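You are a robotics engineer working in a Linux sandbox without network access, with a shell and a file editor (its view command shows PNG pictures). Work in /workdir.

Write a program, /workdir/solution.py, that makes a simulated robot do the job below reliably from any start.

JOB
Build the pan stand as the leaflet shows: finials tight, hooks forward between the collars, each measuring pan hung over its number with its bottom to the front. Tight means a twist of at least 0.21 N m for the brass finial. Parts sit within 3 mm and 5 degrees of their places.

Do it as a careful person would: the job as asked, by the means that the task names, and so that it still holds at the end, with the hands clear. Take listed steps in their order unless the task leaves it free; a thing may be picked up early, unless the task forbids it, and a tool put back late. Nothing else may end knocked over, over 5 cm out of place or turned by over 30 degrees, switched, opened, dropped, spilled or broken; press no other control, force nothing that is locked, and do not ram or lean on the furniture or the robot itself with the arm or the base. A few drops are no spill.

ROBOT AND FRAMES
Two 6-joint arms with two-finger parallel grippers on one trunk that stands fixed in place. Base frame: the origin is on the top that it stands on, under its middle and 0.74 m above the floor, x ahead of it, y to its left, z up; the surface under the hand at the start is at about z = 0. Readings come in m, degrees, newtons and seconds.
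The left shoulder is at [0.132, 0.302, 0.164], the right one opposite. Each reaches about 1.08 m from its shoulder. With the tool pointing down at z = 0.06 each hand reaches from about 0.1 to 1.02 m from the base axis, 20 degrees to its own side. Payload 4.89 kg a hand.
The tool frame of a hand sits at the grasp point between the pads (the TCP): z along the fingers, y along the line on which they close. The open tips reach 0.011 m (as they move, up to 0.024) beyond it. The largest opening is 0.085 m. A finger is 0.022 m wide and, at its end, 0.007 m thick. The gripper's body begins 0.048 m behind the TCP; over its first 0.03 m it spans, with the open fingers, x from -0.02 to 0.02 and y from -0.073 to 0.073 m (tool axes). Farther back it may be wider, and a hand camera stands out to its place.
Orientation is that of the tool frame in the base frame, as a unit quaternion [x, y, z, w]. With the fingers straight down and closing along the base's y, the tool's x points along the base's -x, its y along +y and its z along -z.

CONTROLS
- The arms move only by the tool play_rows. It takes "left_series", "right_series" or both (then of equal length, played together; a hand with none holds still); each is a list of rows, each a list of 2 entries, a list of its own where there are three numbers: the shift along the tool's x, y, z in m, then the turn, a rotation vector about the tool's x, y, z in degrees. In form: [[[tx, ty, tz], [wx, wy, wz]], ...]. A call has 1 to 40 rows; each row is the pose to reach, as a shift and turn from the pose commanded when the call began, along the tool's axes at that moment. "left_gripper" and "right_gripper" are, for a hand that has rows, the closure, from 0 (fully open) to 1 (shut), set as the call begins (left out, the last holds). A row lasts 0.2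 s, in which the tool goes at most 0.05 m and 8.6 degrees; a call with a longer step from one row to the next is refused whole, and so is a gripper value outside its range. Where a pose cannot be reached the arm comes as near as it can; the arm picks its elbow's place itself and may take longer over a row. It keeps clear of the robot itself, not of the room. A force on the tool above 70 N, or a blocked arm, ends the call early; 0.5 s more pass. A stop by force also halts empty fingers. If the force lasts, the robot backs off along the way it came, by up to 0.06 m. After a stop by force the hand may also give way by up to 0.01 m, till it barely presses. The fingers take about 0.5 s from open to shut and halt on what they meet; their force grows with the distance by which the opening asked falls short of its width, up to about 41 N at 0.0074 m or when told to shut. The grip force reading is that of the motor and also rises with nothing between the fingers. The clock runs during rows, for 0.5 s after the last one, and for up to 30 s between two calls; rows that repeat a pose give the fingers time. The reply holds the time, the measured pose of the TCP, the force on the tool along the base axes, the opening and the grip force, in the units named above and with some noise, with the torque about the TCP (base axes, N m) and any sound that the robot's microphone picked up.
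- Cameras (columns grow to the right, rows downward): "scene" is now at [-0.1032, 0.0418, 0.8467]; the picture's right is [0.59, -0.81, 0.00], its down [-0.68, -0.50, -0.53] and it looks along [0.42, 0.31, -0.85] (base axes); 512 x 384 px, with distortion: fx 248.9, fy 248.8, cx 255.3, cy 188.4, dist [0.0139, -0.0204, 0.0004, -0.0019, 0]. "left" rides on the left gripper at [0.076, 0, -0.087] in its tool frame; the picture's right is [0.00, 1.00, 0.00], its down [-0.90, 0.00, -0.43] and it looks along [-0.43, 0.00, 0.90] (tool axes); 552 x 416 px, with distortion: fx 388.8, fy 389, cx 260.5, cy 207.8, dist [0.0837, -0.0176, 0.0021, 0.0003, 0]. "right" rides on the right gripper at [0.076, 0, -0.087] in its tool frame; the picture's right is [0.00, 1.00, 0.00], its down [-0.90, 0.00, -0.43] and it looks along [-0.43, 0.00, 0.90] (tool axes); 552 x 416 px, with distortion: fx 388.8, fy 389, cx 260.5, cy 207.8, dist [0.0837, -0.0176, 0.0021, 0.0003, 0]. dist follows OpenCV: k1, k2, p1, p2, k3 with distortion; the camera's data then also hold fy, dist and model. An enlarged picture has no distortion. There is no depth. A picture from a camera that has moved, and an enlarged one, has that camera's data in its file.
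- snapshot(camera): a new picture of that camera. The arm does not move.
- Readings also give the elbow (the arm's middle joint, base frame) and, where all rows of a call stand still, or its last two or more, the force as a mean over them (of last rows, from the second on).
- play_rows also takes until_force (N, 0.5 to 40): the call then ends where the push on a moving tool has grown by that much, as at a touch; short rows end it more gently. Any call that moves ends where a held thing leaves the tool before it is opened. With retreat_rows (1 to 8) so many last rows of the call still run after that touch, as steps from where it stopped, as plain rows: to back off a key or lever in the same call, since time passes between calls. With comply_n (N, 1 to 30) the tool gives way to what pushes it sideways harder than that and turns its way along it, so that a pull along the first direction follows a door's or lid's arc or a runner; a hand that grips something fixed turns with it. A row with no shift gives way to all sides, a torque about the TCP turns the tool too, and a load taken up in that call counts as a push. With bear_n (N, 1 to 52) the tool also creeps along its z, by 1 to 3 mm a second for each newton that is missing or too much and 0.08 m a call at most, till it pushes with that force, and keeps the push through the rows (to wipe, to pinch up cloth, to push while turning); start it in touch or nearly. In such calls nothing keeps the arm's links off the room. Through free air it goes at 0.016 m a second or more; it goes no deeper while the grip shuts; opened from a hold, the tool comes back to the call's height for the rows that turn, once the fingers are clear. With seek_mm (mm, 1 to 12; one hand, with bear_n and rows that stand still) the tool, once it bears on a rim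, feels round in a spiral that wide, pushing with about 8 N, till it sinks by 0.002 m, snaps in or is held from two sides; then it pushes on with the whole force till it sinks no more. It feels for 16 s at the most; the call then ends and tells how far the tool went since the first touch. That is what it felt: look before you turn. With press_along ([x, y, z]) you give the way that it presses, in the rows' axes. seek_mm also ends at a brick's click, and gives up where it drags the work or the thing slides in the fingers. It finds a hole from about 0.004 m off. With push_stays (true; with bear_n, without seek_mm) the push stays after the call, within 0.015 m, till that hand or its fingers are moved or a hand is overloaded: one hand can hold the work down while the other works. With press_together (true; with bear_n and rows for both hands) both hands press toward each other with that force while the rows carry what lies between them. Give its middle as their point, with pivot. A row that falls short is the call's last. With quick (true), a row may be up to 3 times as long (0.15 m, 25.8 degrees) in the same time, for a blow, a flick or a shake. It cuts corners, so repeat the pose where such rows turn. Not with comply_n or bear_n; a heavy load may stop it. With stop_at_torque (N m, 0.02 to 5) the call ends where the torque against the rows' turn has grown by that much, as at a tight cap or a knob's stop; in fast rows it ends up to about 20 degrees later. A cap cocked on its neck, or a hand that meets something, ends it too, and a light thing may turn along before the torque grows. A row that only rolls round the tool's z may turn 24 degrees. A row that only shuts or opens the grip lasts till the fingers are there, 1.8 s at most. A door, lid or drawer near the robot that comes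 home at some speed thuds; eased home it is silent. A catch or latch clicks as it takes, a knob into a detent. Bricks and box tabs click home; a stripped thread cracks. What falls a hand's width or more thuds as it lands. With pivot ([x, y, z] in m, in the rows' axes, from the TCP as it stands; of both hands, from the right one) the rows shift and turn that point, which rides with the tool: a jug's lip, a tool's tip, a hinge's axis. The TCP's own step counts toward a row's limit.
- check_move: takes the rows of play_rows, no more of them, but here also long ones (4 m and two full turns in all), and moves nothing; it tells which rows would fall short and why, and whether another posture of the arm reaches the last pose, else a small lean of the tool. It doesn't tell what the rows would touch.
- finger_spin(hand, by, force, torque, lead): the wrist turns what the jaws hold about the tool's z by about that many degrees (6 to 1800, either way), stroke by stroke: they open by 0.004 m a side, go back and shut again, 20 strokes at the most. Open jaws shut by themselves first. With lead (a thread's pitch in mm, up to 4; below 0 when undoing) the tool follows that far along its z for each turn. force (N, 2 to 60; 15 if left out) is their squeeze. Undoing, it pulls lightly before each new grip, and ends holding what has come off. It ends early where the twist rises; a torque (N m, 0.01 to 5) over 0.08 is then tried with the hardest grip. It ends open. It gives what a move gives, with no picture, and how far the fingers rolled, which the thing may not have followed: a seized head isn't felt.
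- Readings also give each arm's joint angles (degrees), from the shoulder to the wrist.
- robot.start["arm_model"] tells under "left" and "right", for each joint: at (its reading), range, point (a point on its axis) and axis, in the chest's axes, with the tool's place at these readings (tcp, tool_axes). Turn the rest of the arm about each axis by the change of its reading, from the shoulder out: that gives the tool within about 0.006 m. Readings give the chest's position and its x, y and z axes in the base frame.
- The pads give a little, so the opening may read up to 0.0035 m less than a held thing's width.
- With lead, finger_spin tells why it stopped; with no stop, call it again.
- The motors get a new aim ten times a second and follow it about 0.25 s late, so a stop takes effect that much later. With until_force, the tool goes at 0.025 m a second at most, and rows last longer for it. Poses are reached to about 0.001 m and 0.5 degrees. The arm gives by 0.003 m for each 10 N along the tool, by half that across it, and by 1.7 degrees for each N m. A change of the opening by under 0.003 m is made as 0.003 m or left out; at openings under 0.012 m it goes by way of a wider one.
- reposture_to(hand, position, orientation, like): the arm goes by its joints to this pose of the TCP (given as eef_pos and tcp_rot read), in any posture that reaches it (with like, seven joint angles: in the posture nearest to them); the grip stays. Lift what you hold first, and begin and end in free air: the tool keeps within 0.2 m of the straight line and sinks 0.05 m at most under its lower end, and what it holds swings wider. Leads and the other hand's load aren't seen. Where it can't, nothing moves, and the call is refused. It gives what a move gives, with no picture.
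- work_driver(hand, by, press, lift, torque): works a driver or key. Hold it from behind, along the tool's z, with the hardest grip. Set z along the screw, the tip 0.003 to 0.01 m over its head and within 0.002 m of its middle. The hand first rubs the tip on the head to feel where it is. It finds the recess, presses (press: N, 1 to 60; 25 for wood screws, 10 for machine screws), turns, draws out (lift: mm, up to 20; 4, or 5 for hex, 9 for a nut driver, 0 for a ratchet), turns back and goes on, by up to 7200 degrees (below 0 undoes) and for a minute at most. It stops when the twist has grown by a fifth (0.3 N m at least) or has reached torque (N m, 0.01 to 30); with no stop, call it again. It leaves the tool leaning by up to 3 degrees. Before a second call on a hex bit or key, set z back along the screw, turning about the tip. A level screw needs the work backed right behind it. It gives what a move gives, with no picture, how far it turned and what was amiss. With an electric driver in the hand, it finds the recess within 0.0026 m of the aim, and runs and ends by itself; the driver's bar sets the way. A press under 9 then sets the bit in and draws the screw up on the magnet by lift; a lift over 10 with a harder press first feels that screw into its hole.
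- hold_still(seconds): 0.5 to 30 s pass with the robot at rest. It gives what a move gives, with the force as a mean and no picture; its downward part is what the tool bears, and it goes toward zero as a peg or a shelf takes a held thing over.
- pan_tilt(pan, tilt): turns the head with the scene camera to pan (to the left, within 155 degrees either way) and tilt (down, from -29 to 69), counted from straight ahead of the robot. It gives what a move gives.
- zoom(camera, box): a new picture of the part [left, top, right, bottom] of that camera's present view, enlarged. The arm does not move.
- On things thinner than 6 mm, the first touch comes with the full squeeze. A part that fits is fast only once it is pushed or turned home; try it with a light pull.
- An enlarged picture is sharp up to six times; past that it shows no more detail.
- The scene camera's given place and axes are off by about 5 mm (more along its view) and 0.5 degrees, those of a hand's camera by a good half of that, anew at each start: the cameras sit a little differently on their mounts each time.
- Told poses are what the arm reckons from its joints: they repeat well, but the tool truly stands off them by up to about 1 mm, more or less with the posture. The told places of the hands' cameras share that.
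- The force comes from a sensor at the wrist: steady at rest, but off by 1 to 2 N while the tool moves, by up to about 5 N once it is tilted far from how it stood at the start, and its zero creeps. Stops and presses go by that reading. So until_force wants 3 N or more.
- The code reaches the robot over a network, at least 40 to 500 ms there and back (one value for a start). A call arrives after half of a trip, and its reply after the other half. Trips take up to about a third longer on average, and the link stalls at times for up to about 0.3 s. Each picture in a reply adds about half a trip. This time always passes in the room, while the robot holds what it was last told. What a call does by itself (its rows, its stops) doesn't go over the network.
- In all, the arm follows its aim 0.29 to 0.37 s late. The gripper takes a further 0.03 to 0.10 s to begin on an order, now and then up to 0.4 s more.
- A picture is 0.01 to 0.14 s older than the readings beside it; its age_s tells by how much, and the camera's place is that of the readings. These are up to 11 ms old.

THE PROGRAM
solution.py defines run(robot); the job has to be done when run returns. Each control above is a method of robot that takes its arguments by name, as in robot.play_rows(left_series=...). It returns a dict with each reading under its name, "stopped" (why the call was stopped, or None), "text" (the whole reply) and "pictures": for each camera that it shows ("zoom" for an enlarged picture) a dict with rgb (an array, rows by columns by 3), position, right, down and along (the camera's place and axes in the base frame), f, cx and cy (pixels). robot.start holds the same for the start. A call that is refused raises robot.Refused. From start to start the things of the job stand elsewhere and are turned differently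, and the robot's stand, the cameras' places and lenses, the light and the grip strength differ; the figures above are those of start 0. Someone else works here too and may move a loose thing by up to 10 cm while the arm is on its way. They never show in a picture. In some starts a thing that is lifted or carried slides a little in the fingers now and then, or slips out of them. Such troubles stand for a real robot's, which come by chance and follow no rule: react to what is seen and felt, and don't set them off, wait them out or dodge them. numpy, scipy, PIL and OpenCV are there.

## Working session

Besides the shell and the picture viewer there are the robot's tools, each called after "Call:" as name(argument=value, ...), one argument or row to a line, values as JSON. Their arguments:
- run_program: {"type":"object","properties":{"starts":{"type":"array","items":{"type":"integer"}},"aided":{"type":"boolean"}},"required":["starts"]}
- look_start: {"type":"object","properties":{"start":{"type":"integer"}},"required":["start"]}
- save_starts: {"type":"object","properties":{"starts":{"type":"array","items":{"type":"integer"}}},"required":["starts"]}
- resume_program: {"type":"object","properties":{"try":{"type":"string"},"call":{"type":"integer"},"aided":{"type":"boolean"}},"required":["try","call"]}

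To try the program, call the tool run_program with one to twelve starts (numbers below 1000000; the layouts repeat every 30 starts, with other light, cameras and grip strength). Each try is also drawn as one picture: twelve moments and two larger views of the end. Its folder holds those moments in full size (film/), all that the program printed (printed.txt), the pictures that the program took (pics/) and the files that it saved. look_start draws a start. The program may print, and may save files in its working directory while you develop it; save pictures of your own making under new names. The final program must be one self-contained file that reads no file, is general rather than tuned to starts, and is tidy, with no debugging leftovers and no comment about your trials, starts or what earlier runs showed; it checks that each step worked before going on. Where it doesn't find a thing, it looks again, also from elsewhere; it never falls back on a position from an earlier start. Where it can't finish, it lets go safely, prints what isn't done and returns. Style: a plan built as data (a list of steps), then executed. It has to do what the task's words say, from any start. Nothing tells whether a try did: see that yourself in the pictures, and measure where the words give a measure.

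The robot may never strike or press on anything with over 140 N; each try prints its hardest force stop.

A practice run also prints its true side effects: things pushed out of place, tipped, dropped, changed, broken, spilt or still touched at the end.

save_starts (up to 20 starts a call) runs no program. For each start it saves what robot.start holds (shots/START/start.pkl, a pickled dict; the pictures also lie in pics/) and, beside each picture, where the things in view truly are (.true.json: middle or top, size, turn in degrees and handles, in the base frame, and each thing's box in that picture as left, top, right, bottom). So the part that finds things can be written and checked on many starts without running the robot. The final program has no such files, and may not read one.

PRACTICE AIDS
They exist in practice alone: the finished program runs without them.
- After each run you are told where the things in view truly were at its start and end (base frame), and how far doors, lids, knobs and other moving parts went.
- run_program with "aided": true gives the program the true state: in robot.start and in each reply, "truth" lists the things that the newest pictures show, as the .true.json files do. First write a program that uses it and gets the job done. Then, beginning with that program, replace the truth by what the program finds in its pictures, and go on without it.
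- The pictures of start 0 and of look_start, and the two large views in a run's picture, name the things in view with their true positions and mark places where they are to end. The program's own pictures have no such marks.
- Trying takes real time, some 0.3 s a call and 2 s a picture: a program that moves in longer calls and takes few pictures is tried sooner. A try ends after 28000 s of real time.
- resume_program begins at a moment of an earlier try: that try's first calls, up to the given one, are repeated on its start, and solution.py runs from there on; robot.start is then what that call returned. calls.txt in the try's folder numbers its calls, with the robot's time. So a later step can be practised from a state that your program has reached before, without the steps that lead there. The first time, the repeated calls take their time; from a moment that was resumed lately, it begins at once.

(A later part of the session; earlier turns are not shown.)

```bash
cd /workdir; cat src/30_motion.py src/40_vision.py
```

```text
# ---------------------------------------------------------------- moving the left arm

FULL_OPENING = 0.0853
ROOM = 0.012
GIVE = np.array([0.00015, 0.00015, 0.0003])


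def finger_tip(opening):
    """How far the finger tips reach beyond the TCP at an opening."""
    return float(np.interp(opening, [0, 0.02, 0.04, 0.06, 0.075, FULL_OPENING],
                           [0.024, 0.0237, 0.022, 0.0186, 0.0147, 0.011]))


def finger_balls(opening):
    y, tip, rods = opening / 2, finger_tip(opening), []
    for s in (-1, 1):
        rods += [balls([x, s * (y + 0.0036), tip - 0.004], [x, s * (y + 0.0036), tip - 0.024], 0.004) for x in (-0.0075, 0, 0.0075)]
        rods += [balls([x, s * (y + 0.007), tip - 0.028], [x, s * (y + 0.007), tip - 0.038], 0.007) for x in (-0.005, 0.005)]
        rods += [balls([0, s * (y + 0.014), tip - 0.042], [0, s * (y + 0.021), -0.05], 0.014)]
    return np.vstack(rods)


def eased(count):
    """Shares of a way, slow at both ends."""
    return (1 - np.cos(np.pi * np.arange(1, count + 1) / count)) / 2


class Hand:
    """The left hand: readings, straight moves, and planned moves that keep off the obstacles."""

    def __init__(self, robot, obstacles):
        self.robot, self.obstacles = robot, obstacles
        self.kin = Kinematics(robot.start)
        self.load = None
        self.read(robot.start)
        self.aim = self.pose

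    def read(self, reply):
        self.reply = reply
        self.pose = Pose(reply['left_eef_pos'], Rotation.from_quat(reply['left_tcp_rot']).as_matrix())
        self.q = np.array(reply['left_joint angles'])[JOINTS]
        self.opening = reply['left_opening']
        self.force = np.array(reply['left_wrist_force'])
        return reply

    def play(self, poses, opening=None, **options):
        """Plays poses as rows. Returns why it stopped early, or None."""
        if opening is not None:
            options['left_gripper'] = float(np.clip(1 - opening / FULL_OPENING, 0, 1))
        for k in range(0, len(poses), 40):
            way = [self.aim] + poses[k:k + 40]
            steps = [self.aim.inv() @ pose for pose in way[1:]]
            rows = [[s.p.tolist(), Rotation.from_matrix(s.R).as_rotvec(degrees=True).tolist()] for s in steps]
            reply = self.read(self.robot.play_rows(left_series=rows, **options))
            self.aim = way[-1]
            if 'bear_n' in options:
                self.aim = self.pose @ Pose(-GIVE * (self.force @ self.pose.R))
            elif 'out of reach' in reply['text']:
                self.aim = self.pose
            elif reply['stopped']:
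                passed = [a.toward(b, s) for a, b in zip(way, way[1:]) for s in np.linspace(0, 1, 9)]
                self.aim = min(passed, key=lambda pose: np.dot(pose.gap(self.pose), [1, 0.001]))
                if self.aim.gap(self.pose)[0] > 0.003:
                    self.aim = self.pose
            if self.load is not None and (self.opening < 0.002 or 'left the tool' in reply['text']):
                raise Slipped('what was held has slipped out of the fingers')
            if reply['stopped']:
                return reply['stopped']
        return None

    def line(self, goal, speed=0.1, **options):
        """Moves straight to a pose."""
        far, degrees = self.aim.gap(goal)
        count = int(np.ceil(np.pi / 2 * max(far / (0.2 * speed), degrees / 7, 0.6)))
        return self.play([self.aim.toward(goal, s) for s in eased(count)] + [goal], **options)

    def grip(self, opening):
        """Drives the fingers toward an opening and returns the opening that they reach."""
        self.play([self.aim] * 3, opening=opening)
        return self.opening

    def route(self, goal, opening=None):
        """Joint angles to pass on the way to a pose, or None if no way with room is found."""
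        end = self.kin.solve(goal)
        if end is None:
            return None
        obstacles, bulk = self.obstacles(), finger_balls(self.opening if opening is None else opening)
        if self.load is not None:
            bulk = np.vstack([bulk, self.load])
        first, last = self.kin.clearance([self.q, end], obstacles, bulk)
        if last < 0.002:
            return None

        def variants(pose, q):
            out = [q]
            for z, x in itertools.product((pose.p[2], pose.p[2] + 0.06, 0.22, 0.3, 0.34), (0, 0.42, 0.48, 0.55)):
                if pose.p[2] <= z <= 0.34:
                    other = self.kin.solve(Pose([max(x, pose.p[0]), pose.p[1], z], pose.R))
                    if other is not None and all(np.abs(other - o).max() > 1 for o in out):
                        out.append(other)
            return out

        known = {}

        def free(a, b):
            key = (a.tobytes(), b.tobytes())
            if key not in known:
                q = np.linspace(a, b, int(np.abs((b - a) * [1, 1, 1, 0.6, 0.6, 0.5]).max() / 1.5) + 2)
                need = np.full(len(q), ROOM)
                for edge, room in ((self.q, first), (end, last)):
                    need = np.minimum(need, room - 0.001 + 0.0006 * np.abs(q - edge).max(1))
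                known[key] = bool(np.all(self.kin.clearance(q, obstacles, bulk) >= need))
            return known[key]

        ways = [[self.q, a, b, end] for a in variants(self.pose, self.q) for b in variants(goal, end)]
        ways.sort(key=lambda way: np.linalg.norm(np.diff(way, axis=0)[:, :5], axis=1).sum())
        for way in ways:
            if free(way[0], way[1]) and free(way[2], way[3]) and free(way[1], way[2]):
                return way
        return None

    def go(self, goal, speed=0.2, opening=None):
        """Moves to a pose by a way that keeps off all that is known."""
        way = self.route(goal, opening)
        if way is None:
            raise Trouble('no free way to %s' % goal)
        poses = []
        for a, b in zip(way, way[1:]):
            if np.abs(b - a).max() > 1e-6:
                along = self.kin.poses(np.linspace(a, b, 13))
                far, degrees = 12 * np.max([u.gap(v) for u, v in zip(along, along[1:])], axis=0)
                count = int(np.ceil(np.pi / 2 * max(far / (0.2 * speed), degrees / 7.5, 1)))
                poses += self.kin.poses(a + np.outer(eased(count), b - a))
        stopped = self.play(poses[:-1] + [goal, goal], opening)
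        if stopped:
            raise Trouble(stopped)
        for _ in range(3):
            far, degrees = self.pose.gap(goal)
            if far < 0.0012 and degrees < 0.55:
                return
            self.aim = self.pose
            self.line(goal, 0.05)
        if self.pose.gap(goal)[0] > 0.004:
            raise Trouble('the arm fell short of %s' % goal)



# ---------------------------------------------------------------- pictures

class View:
    """A picture, its camera's pose, and the solids that stand in the way.

    With a twin, only those edges count that the twin has at the same pixels."""

    def __init__(self, picture, pose=None, screens=()):
        axes = Rotation.from_matrix(np.array([picture[k] for k in ('right', 'down', 'along')]).T).as_matrix()
        self.pose, self.screens = pose or Pose(picture['position'], axes), list(screens)
        self.f = np.array([picture['f'], picture.get('fy', picture['f'])])
        self.centre = np.array([picture['cx'], picture['cy']])
        self.dist = np.array(picture.get('dist', np.zeros(5)), float)
        self.rgb, self.twin = np.asarray(picture['rgb']), None
        self.size = np.array(self.rgb.shape[1::-1])
        smooth = cv2.GaussianBlur(self.rgb.astype(np.float32), (0, 0), 0.7)
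        self.slopes = [cv2.Scharr(smooth, -1, *d, scale=1 / 32) for d in ((1, 0), (0, 1))]
        self.grain = max(float(np.median(np.linalg.norm(self.slopes[0], axis=2))), 0.7)

    def project(self, points, pose=None):
        """Pixels of points; those far outside the picture all land off it."""
        seen = (pose or self.pose).inv() @ points
        xy = seen[..., :2] / np.maximum(seen[..., 2:], 1e-4)
        x, y = np.moveaxis(np.clip(xy, -1.1, 1.1), -1, 0)
        (k1, k2, p1, p2, k3), r2 = self.dist, x * x + y * y
        gain = 1 + r2 * (k1 + r2 * (k2 + r2 * k3))
        bent = np.stack([x * gain + 2 * p1 * x * y + p2 * (r2 + 2 * x * x),
                         y * gain + 2 * p2 * x * y + p1 * (r2 + 2 * y * y)], -1)
        return bent * self.f + self.centre

    def inside(self, pixels, margin=3):
        return np.all((pixels >= margin) & (pixels <= self.size - 1 - margin), axis=-1)

    def sample(self, image, pixels):
        return cv2.remap(image, pixels.astype(np.float32), None, cv2.INTER_LINEAR, borderMode=cv2.BORDER_REPLICATE)

    def edges(self, shape, pose):
        """The rows of the shape's outline that are in view, their pixels, the normals there,
        and by how many pixels an edge may lie off them and still count as met."""
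        eye = pose.inv() @ self.pose.p
        far = max(min(solid.distance(eye) for solid in shape), 0.05)
        rows = outline(shape, eye, 4 * far / self.f[0])
        points = pose @ rows[:, :3]
        pixels = self.project(points)
        along = self.project(points + 1e-4 * rows[:, 3:6] @ pose.R.T) - pixels
        length, scale = np.linalg.norm(along, axis=1), self.f[0] / np.linalg.norm(points - self.pose.p, axis=1)
        keep = self.inside(pixels) & (length > 5e-6 * scale)
        for screen in self.screens:
            keep &= ~screen.hides(points, self.pose.p)
        normals = along[keep, ::-1] * [1, -1] / length[keep, None]
        return rows[keep], pixels[keep], normals, np.maximum(0.00025 * scale[keep], 1)

    def steps(self, pixels, normals, reach):
        """Offsets along the normals at which the picture has a like edge, and how clear each is (0 to 1)."""
        offsets = np.arange(-np.ceil(reach) - 1, np.ceil(reach) + 1.5)
        at = pixels[:, None] + offsets[:, None] * normals[:, None]
        gx, gy = (self.sample(slope, at) for slope in self.slopes)
        nx, ny = normals[:, 0, None, None], normals[:, 1, None, None]
        across, along = np.linalg.norm(gx * nx + gy * ny, axis=2), np.linalg.norm(gx * ny - gy * nx, axis=2)
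        a, b, c = across[:, :-2], across[:, 1:-1], across[:, 2:]
        peak = (b > a) & (b >= c) & self.inside(at[:, 1:-1], 1)
        strength = np.maximum(b - 1.5 * along[:, 1:-1] - self.grain, 0) * peak
        clear = (strength / (strength + 4 * self.grain)).astype(np.float32)
        if self.twin:
            clear = np.minimum(clear, cv2.dilate(self.twin.steps(pixels, normals, reach)[1], np.ones((1, 3))))
        return offsets[1:-1] + peak * (a - c) / np.minimum(2 * (a + c - 2 * b), -1e-6), clear


def agreement(view, shape, pose):
    """For each visible point of a shape's outline, the number of its solid and how well (0 to 1) an edge meets it."""
    rows, pixels, normals, leeway = view.edges(shape, pose)
    if not len(rows):
        return np.zeros((0, 2))
    offsets, clear = view.steps(pixels, normals, 3 * leeway.max())
    return np.c_[rows[:, 6], (clear * np.exp(-0.25 * (offsets / leeway[:, None]) ** 2)).max(1)]


def support(views, shape, pose):
    """How well (0 to 1) the pictures bear out a shape at a pose; a piece that is amiss counts heavily."""
    piece, met = np.vstack([agreement(view, shape, pose) for view in views]).T
    if len(piece) < 15:
        return 0.0
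    count = np.bincount(piece.astype(int))
    share = np.bincount(piece.astype(int), met) / np.maximum(count, 1)
    return float(np.exp(np.average(np.log(share + 0.02), weights=np.sqrt(count))))


def settle(starts, slope, offsets, clear, blurs):
    """Draws several states onto the nearest edges and returns the one that meets most.

    slope says how each outline point moves with the state, offsets and clear what edges lie across it."""
    states, slope, offsets, clear = (np.array(a, np.float32) for a in (starts, slope, offsets, clear))
    products = (slope[:, :, None] * slope[:, None]).reshape(len(slope), -1)
    for k, blur in enumerate(blurs):
        miss = offsets - (states @ slope.T)[..., None]
        weight = clear ** 2 * np.exp(-0.5 * np.minimum((miss / blur) ** 2, 60))
        best = weight.argmax(2)[..., None]
        miss, weight = (np.take_along_axis(a, best, 2)[..., 0] for a in (miss, weight))
        merit = np.sqrt(weight).sum(1) - 0.002 * len(slope) * (states ** 2).sum(1)
        keep = np.argsort(-merit)[:max(len(states) * 2 // 3, 1) if k else None]
        states, miss, weight = states[keep], miss[keep], weight[keep]
        trust = weight / (blur ** 2 + 4 * miss ** 2)
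        normal = (trust @ products).reshape(-1, *states.shape[1:] * 2) + np.eye(states.shape[1], dtype=np.float32)
        states = states + np.linalg.solve(normal, ((trust * miss) @ slope - states)[..., None])[..., 0]
    return states[0]


def fit(views, shape, pose, slack, mount_slack=None, spreads=(1, 0.3, 0, 0)):
    """The pose near a guess at which a shape's edges lie on those in the pictures.

    slack says how far it may be off along and about its own axes (mm, degrees). With mount_slack
    the cameras' poses get one shared correction too, which is left in the views."""
    slack = np.r_[slack, np.zeros(6) if mount_slack is None else mount_slack]
    ways, cameras = np.diag(slack)[slack > 0], [view.pose for view in views]
    state, dice = np.zeros(len(ways)), np.random.default_rng(0)
    for spread in spreads:
        found = []
        for view, camera in zip(views, cameras):
            now = state @ ways
            rows, pixels, normals, leeway = view.edges(shape, pose.nudged(now[:6]))
            if spread:
                rows, pixels, normals, leeway = (a[::1 + len(a) * len(views) // 600] for a in (rows, pixels, normals, leeway))
            if not len(rows):
                continue
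            moved = [view.project(pose.nudged(s[:6]) @ rows[:, :3], camera.nudged(s[6:])) for s in now + 0.001 * ways]
            slope = ((moved - pixels) * normals).sum(2).T / 0.001
            reach = np.minimum(4 * leeway + 2 * spread * np.linalg.norm(slope, axis=1), 110)
            offsets, clear = view.steps(pixels, normals, reach.max())
            clearest = np.argsort(-clear * (np.abs(offsets) < reach[:, None]), axis=1)[:, :8]
            offsets, clear = (np.take_along_axis(a, clearest, 1) for a in (offsets, clear))
            found.append((slope / leeway[:, None], (offsets + (slope @ state)[:, None]) / leeway[:, None], clear))
        if not found:
            break
        starts = state + spread * dice.normal(size=(1 + int(160 * spread), len(ways)))
        starts[0] = state
        state = settle(starts, *(np.vstack(a) for a in zip(*found)),
                       (6, 4, 3, 2, 1.5, 1.2, 1, 1) if spread else (1.5, 1.2, 1, 1, 1))
        for view, camera in zip(views, cameras):
            view.pose = camera.nudged((state @ ways)[6:])
    return pose.nudged((state @ ways)[:6])


def finger_screens(tool, opening):
    """What the fingers hide from the hand's camera."""
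    y, tip = opening * 500, finger_tip(opening) * 1000
    solids = [block([-12, s * (y - 1), tip + 1], [12, s * (y + 9), tip - 45]) for s in (-1, 1)]
    solids += [block([-15, s * (y + 2), tip - 12], [15, s * (y + 15), tip - 70]) for s in (-1, 1)]
    solids += [block([-20, s * (y + 4), tip - 32], [20, s * (y + 35), tip - 70]) for s in (-1, 1)]
    return [solid.placed(tool) for solid in solids]


TURNS = 12


def edge_maps(views, xs, ys, z):
    """For each of TURNS directions, how clearly the pictures show such an edge near each cell of a level."""
    fine = [np.linspace(a[0], a[-1], 2 * len(a) - 1) for a in (xs, ys)]
    grid = np.stack([*np.meshgrid(*fine, indexing='ij'), np.full([len(a) for a in fine], z)], -1)
    maps = np.zeros((TURNS, len(xs), len(ys)), np.float32)
    for view in views:
        pixels = view.project(grid)
        seen = view.inside(pixels)
        if not seen.any():
            continue
        level = cv2.GaussianBlur(view.sample(view.rgb, pixels).astype(np.float32), (0, 0), 0.8)
        gy, gx = (cv2.Scharr(level, -1, *d, scale=1 / 32) for d in ((1, 0), (0, 1)))
        c, s = (gx * gx - gy * gy).sum(2), 2 * (gx * gy).sum(2)
        size = np.hypot(c, s) + 1e-6
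        strength = np.maximum(np.sqrt(size) - view.grain, 0) * seen
        clear = strength / (strength + 5 * view.grain)
        for k in range(TURNS):
            cos, sin = float(np.cos(2 * np.pi * k / TURNS)), float(np.sin(2 * np.pi * k / TURNS))
            like = clear * np.maximum(-(c * cos + s * sin) / size, 0) ** 4
            maps[k] = np.maximum(maps[k], cv2.dilate(like, np.ones((3, 3)))[::2, ::2])
    return maps - 0.7 * cv2.blur(maps.mean(0), (5, 5))


def scan(views, shape, centre, reach, yaws, cell, count=4):
    """The likeliest level poses of a shape, seen from above, within reach (along x, y) of a centre."""
    rows = outline(shape, 50 * Z, 1.5 * cell)
    rows = rows[np.abs(rows[:, 5]) < 0.8]
    levels = np.round(rows[:, 2] / (3 * cell))
    pad = int(np.hypot(*rows[:, :2].T).max() / cell) + 2
    nx, ny = (int(r / cell) for r in np.broadcast_to(reach, 2))
    xs, ys = (c + cell * np.arange(-n - pad, n + pad + 1) for c, n in zip(centre, (nx, ny)))
    scores = np.zeros((len(yaws), 2 * nx + 1, 2 * ny + 1), np.float32)
    for level in np.unique(levels):
        part = rows[levels == level]
        maps = edge_maps(views, xs, ys, centre[2] + part[:, 2].mean())
        for score, yaw in zip(scores, yaws):
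            cells = np.round(part[:, :3] @ turn(Z, yaw).T / cell).astype(int) + pad
            kinds = np.round((np.degrees(np.arctan2(part[:, 4], part[:, 3])) + yaw) / 180 * TURNS).astype(int) % TURNS
            for (i, j, _), k in zip(cells, kinds):
                score += maps[k, i:i + 2 * nx + 1, j:j + 2 * ny + 1]
    found = []
    for _ in range(count):
        k, i, j = np.unravel_index(scores.argmax(), scores.shape)
        found.append(flat([xs[i + pad], ys[j + pad], centre[2]], yaws[k]))
        scores[np.abs(wrap(np.array(yaws) - yaws[k])) < 20, max(i - 4, 0):i + 5, max(j - 4, 0):j + 5] = -np.inf
    return found
```

```bash
cd /workdir; cat src/50_parts.py src/60_bench.py
```

```text
# ---------------------------------------------------------------- the parts (shapes in mm, places in m)

def square(x, y, half, low, high):
    return block([x - half, y - half, low], [x + half, y + half, high])


def circle(centre, radius, axis=Z):
    return rod(centre, centre, radius, axis)


def mat(a, b):
    return [block([-a, -b, 12], [a, b, 12]), block([-a - 3, -b - 3, 0], [a + 3, b + 3, 11.9], drawn=False)]


def pan(radius, depth):
    """Origin in the middle of the bottom's outside, z out of it, x along the handle."""
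    ring, face = radius + 52.3, 2.5 - depth
    return [circle([0, 0, 0], radius - 0.7), rod([0, 0, -depth], [0, 0, -1], radius - 0.5, drawn=False),
            block([radius - 2, -5.5, -depth + 0.1], [ring - 8, 5.5, face - 0.1]),
            rod([ring, 0, -depth], [ring, 0, face], 10.8), circle([ring, 0, face], 6.5)]


SOCKETS = (-160, 160)
SEATS = (-108, -36, 36, 108)
WIRE = np.array([[10.3, 0, -14.7], [10.3, 0, -41.6], [20.8, 0, -49.8], [35.8, 0, -37.8]])
PANS = {'25 ml pan': (19.7, 24), '40 ml pan': (22.6, 28.5), '60 ml pan': (25.8, 32.7), '80 ml pan': (28.5, 34.6)}

FOOT_MARKS = [block([34, -145, 22.2], [54.2, 145, 22.2])] + \
             [s for y in SOCKETS for s in (square(0, y, 14.1, 22, 47), square(0, y, 9.6, 47, 47))]
FOOT = [block([-59.7, -184.5, 0], [59.7, 184.5, 21.5])] + FOOT_MARKS
POST = [square(0, 0, 8, 0, 200), rod([0, 0, 199], [0, 0, 220.4], 3.95), circle([0, 0, 222], 3)]
BAR = [block([-6.9, -172, -6.9], [6.9, 172, 6.9])] + \
      [block([-8.8, y + d - 1.5, -8.8], [8.8, y + d + 1.5, 8.8]) for y in SEATS for d in (-10.5, 10.5)]
HOLES = [circle([0, y, z], 4.9) for y in SOCKETS for z in (-7, 7)] + [block([-7, -172, -7], [7, 172, 7], drawn=False)]
FINIAL = [rod([0, 0, 2.5], [0, 0, 12], 13.8), ball([0, 0, 22.5], 7.5)]
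HOOK = [block([-9.5, -6.8, -2.2], [9.5, 6.8, 0]), block([7.4, -6.7, -23.5], [9.4, 6.7, -0.5]),
        block([-9.4, -6.7, -14.5], [-7.4, 6.7, -0.5])] + [rod(a, b, 1.95) for a, b in zip(WIRE, WIRE[1:])]
HOOK_BOARD = mat(135, 115) + [block([-7, -108, 59], [7, 108, 73])] + [square(-100, y, 14, 12, 36) for y in (-50, 50)]
PAN_BOARD = mat(165, 110)
RAIL_BOARD = mat(30, 185) + [block([-25, y - 5, 12], [25, y + 5, 18]) for y in (-72, 72)]


class Part:
    """A thing on the table: its shape, how it is told from others, how it can lie, and where it is."""

    def __init__(self, name, shape, telling=None, enough=0.4, levels=(0,), yaws=range(-40, 41, 2), cell=0.004,
                 slack=(8, 8, 1, 0.3, 0.3, 3)):
        self.name, self.shape, self.telling, self.enough = name, shape, telling, enough
        self.levels, self.yaws, self.cell, self.slack = levels, list(yaws), cell, slack
        self.top = max(solid.pose.p[2] + solid.half[2] for solid in shape)
        self.base = self.local = None
        self.lost = False

    @property
    def pose(self):
        return self.base.pose @ self.local if self.base else self.local

    @pose.setter
    def pose(self, pose):
        self.local = self.base.pose.inv() @ pose if self.base else pose

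    def rest(self, base, local):
        """Lets the part ride on another one (or on none) at a pose in that one's frame."""
        self.base, self.local = base, local

    def solids(self, pose=None):
        return [solid.placed(pose or self.pose) for solid in self.shape if solid.half.min() > 0]

    def score(self, views, pose):
        whole = support(views, self.shape, pose)
        return whole if self.telling is None else min(whole, support(views, self.telling, pose))


def kit():
    """All the things of the job, by name."""
    parts = [Part('foot', FOOT, slack=(8, 8, 0, 0, 0, 3)), Part('hook board', HOOK_BOARD, enough=0.35), Part('pan board', PAN_BOARD, enough=0.6),
             Part('rail board', RAIL_BOARD),
             Part('rail', BAR, enough=0.3, levels=(0.009, 0.027), yaws=np.arange(-90, 90, 1.5), cell=0.002,
                  slack=(8, 8, 8, 3, 3, 3))]
    parts += [Part('post %d' % k, POST, enough=0.35, levels=(0.012,), yaws=range(-45, 45, 6), cell=0.001,
                   slack=(2, 2, 0, 1.5, 1.5, 3)) for k in (1, 2)]
    parts += [Part('finial %d' % k, FINIAL, enough=0.45, levels=(0.012, 0), yaws=[0], cell=0.002,
                   slack=(5, 5, 2, 1, 1, 0)) for k in (1, 2)]
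    parts += [Part('hook %d' % k, HOOK, enough=0.25, levels=(0.075,), yaws=range(-20, 21, 4), cell=0.001,
                   slack=(2, 4, 1, 1, 1, 2)) for k in (1, 2, 3, 4)]
    parts += [Part(name, pan(*size), pan(*size)[:1], 0.6, (size[1] / 1000 + 0.012, size[1] / 1000), range(0, 360, 4),
                   0.002, (5, 5, 2, 2, 2, 4)) for name, size in PANS.items()]
    return {part.name: part for part in parts}


# ---------------------------------------------------------------- knowing where things are

def camera_over(point, distance, lean=0.0, side=0.0, roll=0.0):
    """The tool pose whose camera looks at a point from above, leaning toward a side (degrees from +x)."""
    camera = Pose(point + distance * Z, turn(Z, roll) @ np.array([Y, X, -Z]).T)
    return camera.turned(turn(Z, side) @ Y, lean, point) @ CAMERA.inv()


class Bench:
    """The hand, its camera, and all that is known about the things on the table."""

    def __init__(self, robot):
        self.robot, self.parts = robot, kit()
        self.foot, self.rail = self.parts['foot'], self.parts['rail']
        self.fixtures = [block([-900, -2000, -900], [900, 2000, 0]), block([-160, -40, 0], [0, 40, 900]),
                         block([-900, 0, 720], [100, 2000, 800]), block([200, -900, 0], [900, -240, 900])]
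        self.wall = self.held = self.grip = None
        self.overviews = []
        self.hand = Hand(robot, self.obstacles)
        self.lens = View(robot.start['pictures']['left'])
        self.mount = self.hand.pose.inv() @ self.lens.pose

    def obstacles(self, but=()):
        placed = [part for part in self.parts.values() if part.pose is not None and part not in (self.held, *but)]
        return self.fixtures + [solid for part in placed for solid in part.solids()]

    def room(self, tool, opening, but=()):
        """The room round the arm at a pose. The fingers may come closer than the rest."""
        q = self.hand.kin.solve(tool)
        if q is None:
            return -1.0
        obstacles, fingers = self.obstacles(but), finger_balls(opening)
        centres = tool @ fingers[:, :3]
        gap = min((solid.distance(centres) - fingers[:, 3]).min() for solid in obstacles)
        return float(min(self.hand.kin.clearance(q, obstacles)[0], 0.008 + 4 * gap))

    def look(self, at=None):
        """A picture from the hand's camera, enlarged round some points if they are given."""
        tool = self.hand.pose
        if at is None:
            picture = self.robot.snapshot(camera='left')['pictures']['left']
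        else:
            pixels = self.lens.project(at, tool @ self.mount)
            low, high = pixels.min(0), pixels.max(0)
            half = self.lens.size / 2 * np.clip(((high - low + 24) / self.lens.size).max(), 0.25, 0.98)
            middle = np.clip((low + high) / 2, half, self.lens.size - half)
            picture = self.robot.zoom(camera='left', box=np.r_[middle - half, middle + half].round().tolist())['pictures']['zoom']
        view = View(picture, tool @ self.mount, finger_screens(tool, self.hand.opening))
        view.tool = tool
        return view

    def look_from(self, tools):
        """A picture from the first of some tool poses that the arm can get to, or None."""
        for tool in tools:
            if self.room(tool, self.hand.opening) > ROOM and self.hand.route(tool):
                self.hand.go(tool)
                return self.look()
        return None

    def look_at(self, point, distance, roll=0.0):
        """A picture of a place, from as nearly above as the arm can get, or None."""
        leans = [(0, 0)] + list(itertools.product((15, 28, 42), (0, -45, -90, 45, 90, 180)))
        return self.look_from(camera_over(np.array(point, float), distance, *lean, roll) for lean in leans)

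    def refit(self, part, views, slack=None):
        """Brings a part's pose up to date if the pictures show it about there."""
        pose = fit(views, part.shape, part.pose, slack or part.slack)
        if part.score(views, pose) < part.enough:
            return False
        part.pose = pose
        return True

    def floor(self, point):
        """The height of the board or the table under a point."""
        boards = [part for name, part in self.parts.items() if 'board' in name and part.pose is not None]
        return 0.012 * any(board.solids()[0].distance(np.array([*point[:2], 0.006])) < 0 for board in boards)

    def spot(self, part, views, centre, reach):
        """Searches pictures for a part within reach of a place."""
        twins = [other.pose.p for other in self.parts.values()
                 if other.shape is part.shape and other is not part and other.pose is not None]
        guesses = [guess for z in part.levels
                   for guess in scan(views, part.shape, [*centre[:2], z], reach, part.yaws, part.cell)]
        poses = [fit(views, part.shape, guess, part.slack, spreads=(0.4, 0, 0)) for guess in guesses]
        poses = [pose for pose in poses if all(np.linalg.norm(pose.p - twin) > 0.012 for twin in twins)]
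        scores = [part.score(views, pose) for pose in poses]
        if not poses or max(scores) < part.enough:
            return False
        afloat = [len(part.levels) > 1 and abs(pose.p[2] - min(part.levels) - self.floor(pose.p)) > 0.008 for pose in poses]
        part.pose = poses[int(np.argmax(scores - 0.1 * np.array(afloat)))]
        return True

    def search(self, part, centre=None, reach=0.15):
        """Looks for a part round a place (its last one if none is given), from one side after another."""
        centre = np.array([*(part.pose.p if centre is None else centre)[:2], part.levels[0] + part.top])
        distance = 0.42 - centre[2] if part.cell > 0.001 else 0.2
        for offset in ((0.04, 0, 0), (0.12, 0, 0), (0.02, 0.11, 0), (0.02, -0.11, 0), (-0.06, 0, 0)):
            view = self.look_at(centre + np.array(offset) * distance / 0.4, distance)
            if view and self.spot(part, [view], centre, reach):
                return view
        raise Trouble('the %s is not to be seen' % part.name)

    def park_right_arm(self):
        start = self.robot.start
        here = Pose(start['right_eef_pos'], Rotation.from_quat(start['right_tcp_rot']).as_matrix())
        way = ([0.45, -0.36, 0.33] - here.p) @ here.R
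        reply = self.robot.play_rows(right_series=[[(way * s).tolist(), [0, 0, 0]] for s in eased(24)])
        if reply['right_eef_pos'][1] > -0.33:
            raise Trouble('the right arm is still in the way')

    def find_wall(self):
        """The wall behind the robot meets the table in a dark line."""
        xs, ys = np.arange(-0.42, -0.16, 0.002), np.arange(-0.55, -0.1, 0.005)
        grid = np.stack([*np.meshgrid(xs, ys, indexing='ij'), np.zeros((len(xs), len(ys)))], -1)
        for pan in (-110, -125, -95):
            self.robot.pan_tilt(pan=pan, tilt=69)
            view = View(self.robot.snapshot(camera='scene')['pictures']['scene'])
            shade = np.median(view.sample(view.rgb, view.project(grid)).mean(2), axis=1)
            dip = 1 - shade[7:-7] / np.minimum(shade[:-14], shade[14:])
            if dip.max() > 0.1:
                self.wall = xs[7 + dip.argmax()] + 0.004
                self.fixtures.append(block([-900, -2000, 0], [self.wall * 1000, 2000, 2000]))
                self.robot.pan_tilt(pan=32, tilt=52)
                return
        raise Trouble('the wall behind the arm is not to be seen')

    def survey(self):
        """Finds the boards and the foot, and on the boards the parts."""
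        parts, x = self.parts, self.wall + 0.63
        views = [view for view in (self.look_at([x, y, 0], 0.42) for y in (0.4, 0.14)) if view]
        self.find(parts['hook board'], views, [x, 0.12], 0.2)
        board = parts['hook board'].pose
        for k, y in enumerate((0.05, -0.05), 1):
            parts['post %d' % k].pose = board @ Pose([-0.1, y, 0.012])
        for k, y in enumerate((-0.072, -0.024, 0.024, 0.072), 1):
            parts['hook %d' % k].pose = board @ Pose([0, y, 0.075])
        for k, y in enumerate((-0.05, 0.05), 1):
            self.find(parts['finial %d' % k], views, board @ [0.095, y, 0], 0.05)
        views += [view for view in (self.look_at(p, 0.42) for p in ([x + 0.1, 0.5, 0], [x, 0.8, 0])) if view]
        self.find(self.foot, views, [x - 0.08, 0.47], (0.16, 0.22))
        self.find(self.rail, views, [x + 0.08, 0.5], (0.15, 0.22))
        self.find(parts['rail board'], views, [x + 0.08, self.foot.pose.p[1]], (0.1, 0.12))
        self.find(parts['pan board'], views, [x, 0.82], 0.2)
        board = parts['pan board'].pose
        self.fixtures.append(block([-900, 580, 0], [board.p[0] * 1000 - 220, 2000, 280]))
        for name in PANS:
            self.find(parts[name], views, board.p, (0.22, 0.18))
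        self.overviews = views

    def find(self, part, views, centre, reach):
        if not self.spot(part, views, centre, reach):
            self.search(part, centre, np.add(reach, 0.08))

    def calibrate(self):
        """Learns how the camera really sits on the hand, from pictures of a socket with the hand rolled."""
        for y in (-0.16, 0.16, -0.16):
            place = self.foot.pose @ [0.05, 0.62 * y, 0]
            place[0] = max(place[0], self.wall + 0.6)
            stances = [(0.25, -10), (0.25, 110), (0.15, 140), (0.15, 30), (0.15, -80), (0.25, -130)]
            views = [self.look_from(Pose(place + (z + up) * Z + out * X, down(yaw)) for up in (0, 0.05) for out in (0, 0.05))
                     for z, yaw in stances]
            views = [view for view in views if view]
            if len(views) < 4:
                continue
            every, pose = views + self.overviews, self.foot.pose
            pose = fit(every, FOOT, flat([*pose.p[:2], 0], pose.yaw), [5, 5, 0, 0, 0, 1], [3, 3, 6, 0.4, 0.4, 0.4], (1, 0.5, 0.2))
            pose = fit(every, FOOT_MARKS, pose, [3, 3, 0, 0, 0, 1], [3, 3, 3, 0.4, 0.4, 0.4], (0.1, 0, 0))
            if min(support([view], FOOT_MARKS, pose) for view in views) > 0.4:
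                self.mount, self.foot.pose = views[0].tool.inv() @ views[0].pose, pose
                return
            self.overviews = [self.search(self.foot)]
        raise Trouble('the pictures of the foot do not agree')
```

```bash
cd /workdir; cat src/70_handling.py src/80_job.py
```

```text
# ---------------------------------------------------------------- taking and carrying

HOVER = 0.06


def backed(tool, by):
    return tool @ Pose(-by * Z)


class Handler(Bench):
    """Takes parts up, carries them and lets them go."""

    def choose(self, part, grips, goals=(), but=()):
        """Of some grips (the tool's pose in a part's frame, the opening), the first with ample room
        to take the part and to bring it to its goals."""
        rooms = []
        for grip, opening in grips:
            tool = part.pose @ grip
            room = min(self.room(tool, opening, [part]), self.room(backed(tool, HOVER), opening), 0.016)
            if room > 0:
                room = min([room] + [self.room(goal @ grip, opening, [part, *but]) for goal in goals])
            if room == 0.016 and self.hand.route(backed(tool, HOVER), opening):
                return grip, opening
            rooms.append(room * (room < 0.016))
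        for k in np.argsort(-np.array(rooms), kind='stable')[:6]:
            grip, opening = grips[k]
            if rooms[k] > 0.008 and self.hand.route(backed(part.pose @ grip, HOVER), opening):
                return grip, opening
        return None

    def reach(self, part, grips, goals=(), but=()):
        """Brings the open fingers round a part, looking on the way whether it is still there."""
        hand = self.hand
        for _ in range(5):
            choice = self.choose(part, grips(), goals, but)
            if choice is None:
                raise Trouble('no room to take the %s' % part.name)
            grip, opening = choice
            hand.go(backed(part.pose @ grip, HOVER), opening=opening)
            before, views = part.pose, [self.look()]
            if not self.refit(part, views):
                if not self.spot(part, views, part.pose.p, 0.02):
                    self.search(part)
                continue
            if part.pose.gap(before)[0] > 0.008:
                continue
            hand.line(backed(part.pose @ grip, 0.03))
            views.append(self.look())
            if self.refit(part, views[1:]) and self.refit(part, views):
                tool = part.pose @ grip
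                hand.line(backed(tool, 0.025), 0.05)
                hand.line(tool, 0.03, until_force=6)
                if hand.pose.gap(tool)[0] < 0.003:
                    return choice
            hand.line(backed(hand.aim, HOVER))
        raise Trouble('the fingers did not get round the %s' % part.name)

    def take(self, part, grips, width, goals=(), but=(), lift=0.05):
        """Takes a part and lifts it; afterwards self.grip is its pose in the hand."""
        hand = self.hand
        if self.held is part:
            return
        for _ in range(3):
            grip, opening = self.reach(part, grips, goals, but)
            if -0.0035 < hand.grip(0) - width < 0.002:
                self.hold(part, grip.inv())
                hand.line(hand.aim.shifted(lift * Z), 0.04)
                return
            hand.grip(opening)
            hand.line(backed(hand.aim, HOVER))
        raise Trouble('the %s would not be gripped' % part.name)

    def hold(self, part, grip):
        self.held, self.grip = part, grip
        part.rest(None, part.pose)
        self.hand.load = np.vstack([solid.bulk() for solid in part.solids(grip)])

    def forget(self):
        """Notes that the held part has fallen somewhere under the hand."""
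        part, hand = self.held, self.hand
        part.pose, part.lost = flat((hand.pose @ self.grip).p * [1, 1, 0]), True
        self.held = self.grip = hand.load = None
        hand.grip(FULL_OPENING)

    def put(self, pose, speed=0.03, **options):
        """Moves the held part straight to a pose."""
        return self.hand.line(pose @ self.grip.inv(), speed, **options)

    def lower(self, pose, force=8):
        """Lowers the held part till it bears on something, and returns how far above a pose that is."""
        self.put(pose.shifted(-(0.003 + 0.0003 * force) * Z), 0.02, until_force=force)
        return (self.hand.pose @ self.grip).p[2] - pose.p[2]

    def let_go(self, opening, back=HOVER):
        hand = self.hand
        if self.held:
            self.held.pose = hand.pose @ self.grip
        self.held = self.grip = hand.load = None
        hand.grip(opening)
        hand.line(backed(hand.aim, back), 0.06)

    def inspect(self, stops, slack, detail=None):
        """Measures how the held part sits in the fingers (slack in the tool's axes) and returns the pictures.

        They are taken with the part at two poses, so that its edges can be told from the background's."""
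        hand, part, seen = self.hand, self.held, []
        for stop in stops:
            hand.go(stop @ self.grip.inv(), 0.12)
            seen.append([self.look()] + ([] if detail is None else [self.look(hand.pose @ self.grip @ detail)]))
        views = seen[1]
        for view, twin in zip(views, seen[0]):
            view.twin = twin
        pose = fit(views, [solid.placed(self.grip) for solid in part.shape], hand.pose, slack) @ self.grip
        if part.score(views, pose) < part.enough:
            raise Trouble('the %s is not in the fingers as it should be' % part.name)
        self.hold(part, hand.pose.inv() @ pose)
        views = seen[0] + seen[1]
        for view in views:
            view.twin, view.screens = None, view.screens + part.solids(view.tool @ self.grip)
        return views


# ---------------------------------------------------------------- the steps

def grips_from(points, yaws, tilts, openings):
    return [(Pose(point, down(yaw, tilt)), opening)
            for tilt in tilts for yaw in yaws for point in points for opening in openings]


class Builder(Handler):

    def stand(self, foot):
        """The finished stand's posts and rail, on a foot."""
        solids = [block([-10, y - 10, 0], [10, y + 10, 245]) for y in SOCKETS] + [block([-10, -172, 222], [12, 172, 238])]
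        return [solid.placed(foot) for solid in solids]

    def foot_room(self, foot, parts):
        """The least gap, seen from above, between the foot's slab and the main bodies of some parts."""
        rim = foot @ stroke([[0.06, 0.185, 0], [-0.06, 0.185, 0], [-0.06, -0.185, 0], [0.06, -0.185, 0], [0.06, 0.185, 0]], 0.008)[:, :3]
        bodies = [part.solids()[0] for part in parts]
        return min(Solid('box', flat(body.pose.p, part.pose.yaw), [*body.half[:2], 1]).distance(rim).min()
                   for part, body in zip(parts, bodies))

    def choose_site(self):
        """Where the foot has to stand for the arm to get at all of the stand."""
        kin, here = self.hand.kin, self.foot.pose
        boards = [part for name, part in self.parts.items() if 'board' in name]
        tools = [Pose([0, y, z], down(0)) for y in (-0.16, -0.1, 0, 0.1, 0.16) for z in (0.26, 0.3)]
        sweep = [kin.solve(Pose(kin.points[0] + turn(Z, a) @ [0.45, 0, 0.13], down(a))) for a in range(-40, 70, 6)]

        def merit(foot):
            q = [kin.solve(foot @ tool) for tool in tools]
            if any(angles is None for angles in q):
                return -1
            arm = min(kin.clearance(q, self.fixtures).min(), kin.clearance(sweep, self.stand(foot)).min())
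            shift = max(np.linalg.norm((foot @ [0, y, 0] - here @ [0, y, 0]) * [1, 3, 0]) for y in (-0.16, 0.16))
            return min(arm, 0.03) + 2 * min(self.foot_room(foot, boards), 0.008) - 0.03 * shift

        self.site = here
        for scale in (2, 2, 1, 1, 0.5, 0.5):
            steps = itertools.product((0, 0.015, -0.015), (0, 0.006, -0.006), (0, 2, -2))
            self.site = max((flat(self.site.p + scale * np.array([x, y, 0]), self.site.yaw + scale * yaw)
                             for x, y, yaw in steps), key=merit)

    def slide_foot(self, free):
        """Draws the foot to its site by those of its sockets that are empty."""
        hand, foot = self.hand, self.foot
        for _ in range(5):
            off = {y: np.linalg.norm((self.site @ [0, y, 0] - foot.pose @ [0, y, 0]) * [1, 0.5, 0]) for y in free}
            for y in sorted(free, key=lambda y: -off[y]):
                grips = grips_from([[0.002, y, 0.054]], [0], (30, 36, 24, 42), [0.05])
                if off[y] > 0.006 and self.choose(foot, grips):
                    break
            else:
                return
            self.reach(foot, lambda: grips)
            if abs(hand.grip(0) - 0.028) < 0.003:
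                socket, other, way = foot.pose @ [0, y, 0], foot.pose @ [0, -y, 0], self.site @ [0, y, 0]
                way = (way - socket) * [1, 1, 0]
                before, after = socket - other, socket + way - other
                swing = np.degrees(np.arctan2(np.cross(before, after)[2], before @ after))
                self.held, self.grip = foot, hand.pose.inv() @ foot.pose
                hand.line(hand.aim.turned(Z, swing, socket).shifted(way), 0.04)
            self.let_go(0.05)
            view = self.look_at(foot.pose.p, 0.38)
            if not (view and self.refit(foot, [view])):
                self.search(foot)

    def set_post(self, name, y):
        """Stands a post in the socket at y along the foot."""
        hand, post, foot = self.hand, self.parts[name], self.foot
        seat = Pose([0, y, 0.022])
        self.take(post, lambda: grips_from([[0, 0, 0.187]], [0], (25, 31, 19, 37), [0.04]), 0.016,
                  [foot.pose @ seat, foot.pose @ seat.shifted(0.06 * Z)], lift=0.06)
        over = foot.pose @ seat.shifted(0.034 * Z)
        views = self.inspect([over @ Pose([0.012, -0.2 * y, 0.006]), over], [3, 0.5, 3, 0.5, 3, 0.5],
                             [[-0.045, -0.045, 0], [0.045, 0.045, 0]])
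        foot.pose = fit(views, FOOT_MARKS, foot.pose, [2, 2, 0, 0, 0, 0.5])
        self.put(foot.pose @ seat.shifted(0.03 * Z))
        short = self.lower(foot.pose @ seat, 15)
        print('   short', short, hand.force)
        if short > 0.006:
            hand.line(over @ self.grip.inv())
            raise Trouble('the %s does not go into its socket' % name)
        self.let_go(0.04)
        post.rest(foot, seat)
        if not self.refit(post, [self.look()]):
            raise Trouble('the %s does not stand in its socket' % name)

    def study_rail(self):
        """Finds out how the rail is rolled; afterwards its z runs along the holes."""
        rail = self.rail
        if rail.lost:
            self.search(rail)
            rail.lost = False
        yaw = wrap(rail.pose.yaw if abs(rail.pose.R[2, 0]) < 0.7 else (rail.pose @ Pose(R=turn(Y, 90))).yaw, 180)
        views = []
        for leans in ((0, 8, 16), (32, 40, -30)):
            view = self.look_from(camera_over(rail.pose.p, 0.33, lean, yaw, yaw) for lean in leans)
            if view:
                ends = [rail.pose @ [[-0.04, y - 0.05, 0], [0.04, y + 0.05, 0]] for y in (-0.14, 0.14)]
                views += [view] + [self.look(end) for end in ends]
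        pose = fit(views, BAR, flat(rail.pose.p, yaw), (6, 6, 6, 2, 18, 2), spreads=(1, 0.5, 0.2, 0, 0))
        rolls = [pose, pose.nudged([0, 0, 0, 0, -90, 0])]
        holes = [support(views, HOLES, pose) for pose in rolls]
        print('   rail', round(support(views, BAR, pose), 2), pose, holes)
        if support(views, BAR, pose) < rail.enough or max(holes) < 1.5 * min(holes):
            raise Trouble('the holes of the rail are not to be made out')
        rail.pose = rolls[int(np.argmax(holes))]

    def take_rail(self, goals=()):
        def grips():
            side = Pose(R=turn(Y, 90 * (self.rail.pose.R[2, 0] > 0.7)))
            return [(side @ grip, opening)
                    for grip, opening in grips_from([[0, 0, 0.0178], [0, 0, 0.02]], (90, -90), (15, 25, 0, -15, 35), (0.032, 0.025, 0.021))]
        self.study_rail()
        self.take(self.rail, grips, 0.014, goals)

    def find_stud(self, post):
        """Measures how a post leans and returns the tip of its stud."""
        top = post.pose @ [0, 0, 0.21]
        view = self.look_from(Pose(top + [x, 0, 0.06], down(0, tilt)) for x, tilt in ((0.025, 25), (0.04, 30), (0.06, 35)))
        post.rest(self.foot, Pose([0, np.copysign(0.16, post.local.p[1]), 0.022]))
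        if view:
            views = [view, self.look(top + [[-0.02, -0.02, 0], [0.02, 0.02, 0]])]
            view.screens = views[1].screens = view.screens + (self.rail.solids() if self.rail.base else [])
            if self.refit(post, views, (0.2, 0.2, 0, 1, 1, 1)):
                return post.pose @ [0, 0, 0.222]
        raise Trouble('the %s is not in its socket' % post.name)

    def set_rail(self):
        """Lowers the rail onto one stud, then brings its other hole over the other stud, as the posts have play."""
        hand, rail, foot = self.hand, self.rail, self.foot
        posts = [self.parts['post 1'], self.parts['post 2']]
        a, b = (self.find_stud(post) for post in posts)
        print('   studs', foot.pose.inv() @ a, foot.pose.inv() @ b)
        seat = foot.pose @ Pose([0, 0, 0.229])
        self.take_rail([seat, seat.shifted(0.045 * Z)])
        over = seat.shifted(0.045 * Z)
        self.inspect([over @ Pose([0.015, 0.01, 0.005]), over], [3, 0.5, 3, 0.5, 3, 0.5])
        way = unit((b - a) * [1, 1, 0])
        level = flat(a, np.degrees(np.arctan2(-way[0], way[1]))) @ Pose([0, 0.16, 0.007])
        slant = level.turned(level.R[:, 0], 2.2, a)
        shift = way * ((b - a) @ way - 0.32)
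        self.put(slant.shifted(0.005 * Z))
        for pose in (slant.shifted(-0.007 * Z), slant.shifted(shift - 0.007 * Z), level.shifted(shift - 0.008 * Z)):
            print('   ', self.put(pose, 0.015, until_force=6), hand.force, hand.reply['left_torque'])
        self.put(seat.shifted(0.012 * Z), 0.015, until_force=6)
        short = self.lower(seat, 10)
        print('   short', short, hand.force)
        if short > 0.005:
            self.put(over)
            raise Trouble('the rail does not go onto the studs')
        self.let_go(0.03)
        rail.rest(foot, foot.pose.inv() @ seat)
        self.refit(rail, [self.look()])

    def set_finial(self, name, post):
        hand, finial, post = self.hand, self.parts[name], self.parts[post]
        tip = self.find_stud(post)
        seat = flat(tip - 0.008 * Z)
        self.take(finial, lambda: grips_from([[0, 0, 0.0262]], (0, 45, -45, 90, -90), [0], [0.05]), 0.028,
                  [seat, seat.shifted(0.04 * Z)])
        over = seat.shifted(0.02 * Z)
        views = self.inspect([over @ Pose([0.025, 0.012, 0.005]), over], [3, 0.5, 3, 0.5, 3, 0],
                             [[-0.025, -0.025, 0], [0.025, 0.025, 0.02]])
        self.put(seat.shifted(0.012 * Z))
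        print('   short', self.lower(seat.shifted(0.004 * Z), 5), hand.force)
        self.look()
        for _ in range(3):
            reply = hand.read(self.robot.finger_spin(hand='left', by=1200, force=15, torque=0.3, lead=1.25))
            print('   spun', seat.inv() @ hand.pose @ self.grip, hand.force, reply['text'][-600:])
            self.look()

    def set_hook(self, name, y):
        """Brings a hook's longer front plate against the rail and lowers it along that."""
        hand, hook, rail = self.hand, self.parts[name], self.rail
        seat = Pose([0, y, 0.0092])
        self.take(hook, lambda: grips_from([[0, 0, 0.0137]], (90, -90), (0, 12, -12, 24), [0.032]), 0.019,
                  [rail.pose @ seat.shifted(0.04 * Z)], lift=0.04)
        over = rail.pose @ seat.shifted([0.003, 0, 0.03])
        views = self.inspect([over @ Pose([0.018, 0.01, 0.004]), over], [2, 0.3, 2, 0.5, 4, 0.5],
                             [[-0.02, -0.02, 0], [0.04, 0.02, -0.05]])
        if not self.refit(rail, views, (4, 2, 0.3, 0.05, 0.3, 0.3)):
            raise Trouble('the rail is not to be seen under the hook')
        for offset in ([0.003, 0, 0.025], [0.003, 0, 0.0155], [-0.0012, 0, 0.0155]):
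            self.put(rail.pose @ seat.shifted(offset), 0.02, until_force=6)
            print('    ', (rail.pose @ seat).inv() @ hand.pose @ self.grip, hand.force)
        short = self.lower(rail.pose @ seat.shifted(-0.0008 * X), 8)
        print('   short', short, hand.force)
        if short > 0.004:
            hand.line(hand.aim.shifted(0.02 * Z), 0.03)
            raise Trouble('the %s does not go over the rail' % name)
        self.let_go(0.032)
        hook.rest(rail, seat)
        view = self.look()
        print('   hook', self.refit(rail, [view], (4, 2, 0.3, 0.05, 0.3, 0.3)), self.refit(hook, [view]), hook.local)

    def hang_pan(self, name, hook):
        hand, pan, hook, rail = self.hand, self.parts[name], self.parts[hook], self.rail
        radius, depth = np.array(PANS[name]) / 1000
        ring = np.array([radius + 0.0523, 0, 0.00125 - depth])
        low, tip = WIRE[2:] / 1000
        way = unit(tip - low)

        def hung(point, lean):
            R = turn(Y, -lean) @ np.array([Z, -Y, X]).T
            return hook.pose @ Pose(point - R @ ring, R)

        view = self.look_from(camera_over(hook.pose @ low, 0.17, lean, rail.pose.yaw, rail.pose.yaw) for lean in (45, 55, 35))
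        views = [view, self.look(hook.pose @ [[0, -0.04, 0.01], [0.04, 0.04, -0.055]])]
        print('   seen', self.refit(rail, views, (4, 2, 0.3, 0.05, 0.3, 0.3)), self.refit(hook, views, (0.3, 2, 0.3, 1, 2, 2)), hook.local)
        height = finger_tip(2 * radius) - min(depth - 0.005, 0.024)
        self.take(pan, lambda: grips_from([[0, 0, height]], (135, -135, 125, -125), (0, -12, 12, -24), [2 * radius + 0.018]), 2 * radius,
                  [hung(tip + 0.02 * way, 12), hung(low, -8)], [hook])
        print('   width', hand.opening)
        before = hung(tip + 0.015 * way, 12)
        views = self.inspect([before.shifted([0.02, 0.012, 0.012]), before], [2, 0.5, 2, 1, 3, 3],
                             ring + [[-0.03, -0.03, 0], [0.03, 0.03, 0]])
        for pose in (hung(tip + 0.005 * way, 12), hung(tip - 0.008 * way, 12), hung(low + 0.001 * way, 5), hung(low - 0.003 * Z, -8)):
            print('    ', self.put(pose, 0.02, until_force=5), hand.force)
            self.look(hand.pose @ self.grip @ (ring + [[-0.03, -0.03, 0], [0.03, 0.03, 0]]))
        self.let_go(2 * radius + 0.014)
        pan.rest(hook, hook.pose.inv() @ pan.pose)
        before = pan.pose
        print('   pan', self.refit(pan, [self.look()], (3, 3, 6, 3, 6, 3)), before.inv() @ pan.pose)


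def execute(builder, plan):
    for k, (name, step, *arguments) in enumerate(plan):
        for _ in range(3):
            try:
                step(*arguments)
                break
            except Trouble as trouble:
                print('%s: %s' % (name, trouble))
                if isinstance(trouble, Slipped):
                    builder.forget()
        else:
            print('Not done:', ', '.join(name for name, *_ in plan[k:]))
            return


def run(robot):
    builder = Builder(robot)
    plan = [('clearing the way', builder.park_right_arm),
            ('finding the wall', builder.find_wall),
            ('finding the parts', builder.survey),
            ('calibrating the camera', builder.calibrate),
            ('choosing a site', builder.choose_site),
            ('foot', builder.slide_foot, (-0.16, 0.16)),
            ('post 1', builder.set_post, 'post 1', -0.16),
            ('foot', builder.slide_foot, (0.16,)),
            ('post 2', builder.set_post, 'post 2', 0.16),
            ('rail', builder.set_rail),
            ('finial 1', builder.set_finial, 'finial 1', 'post 1'),
            ('finial 2', builder.set_finial, 'finial 2', 'post 2')]
    plan += [('hook %d' % k, builder.set_hook, 'hook %d' % (5 - k), y / 1000) for k, y in enumerate(SEATS, 1)]
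    plan += [(name, builder.hang_pan, name, 'hook %d' % (5 - k)) for k, name in enumerate(PANS, 1)]
    execute(builder, plan)
```

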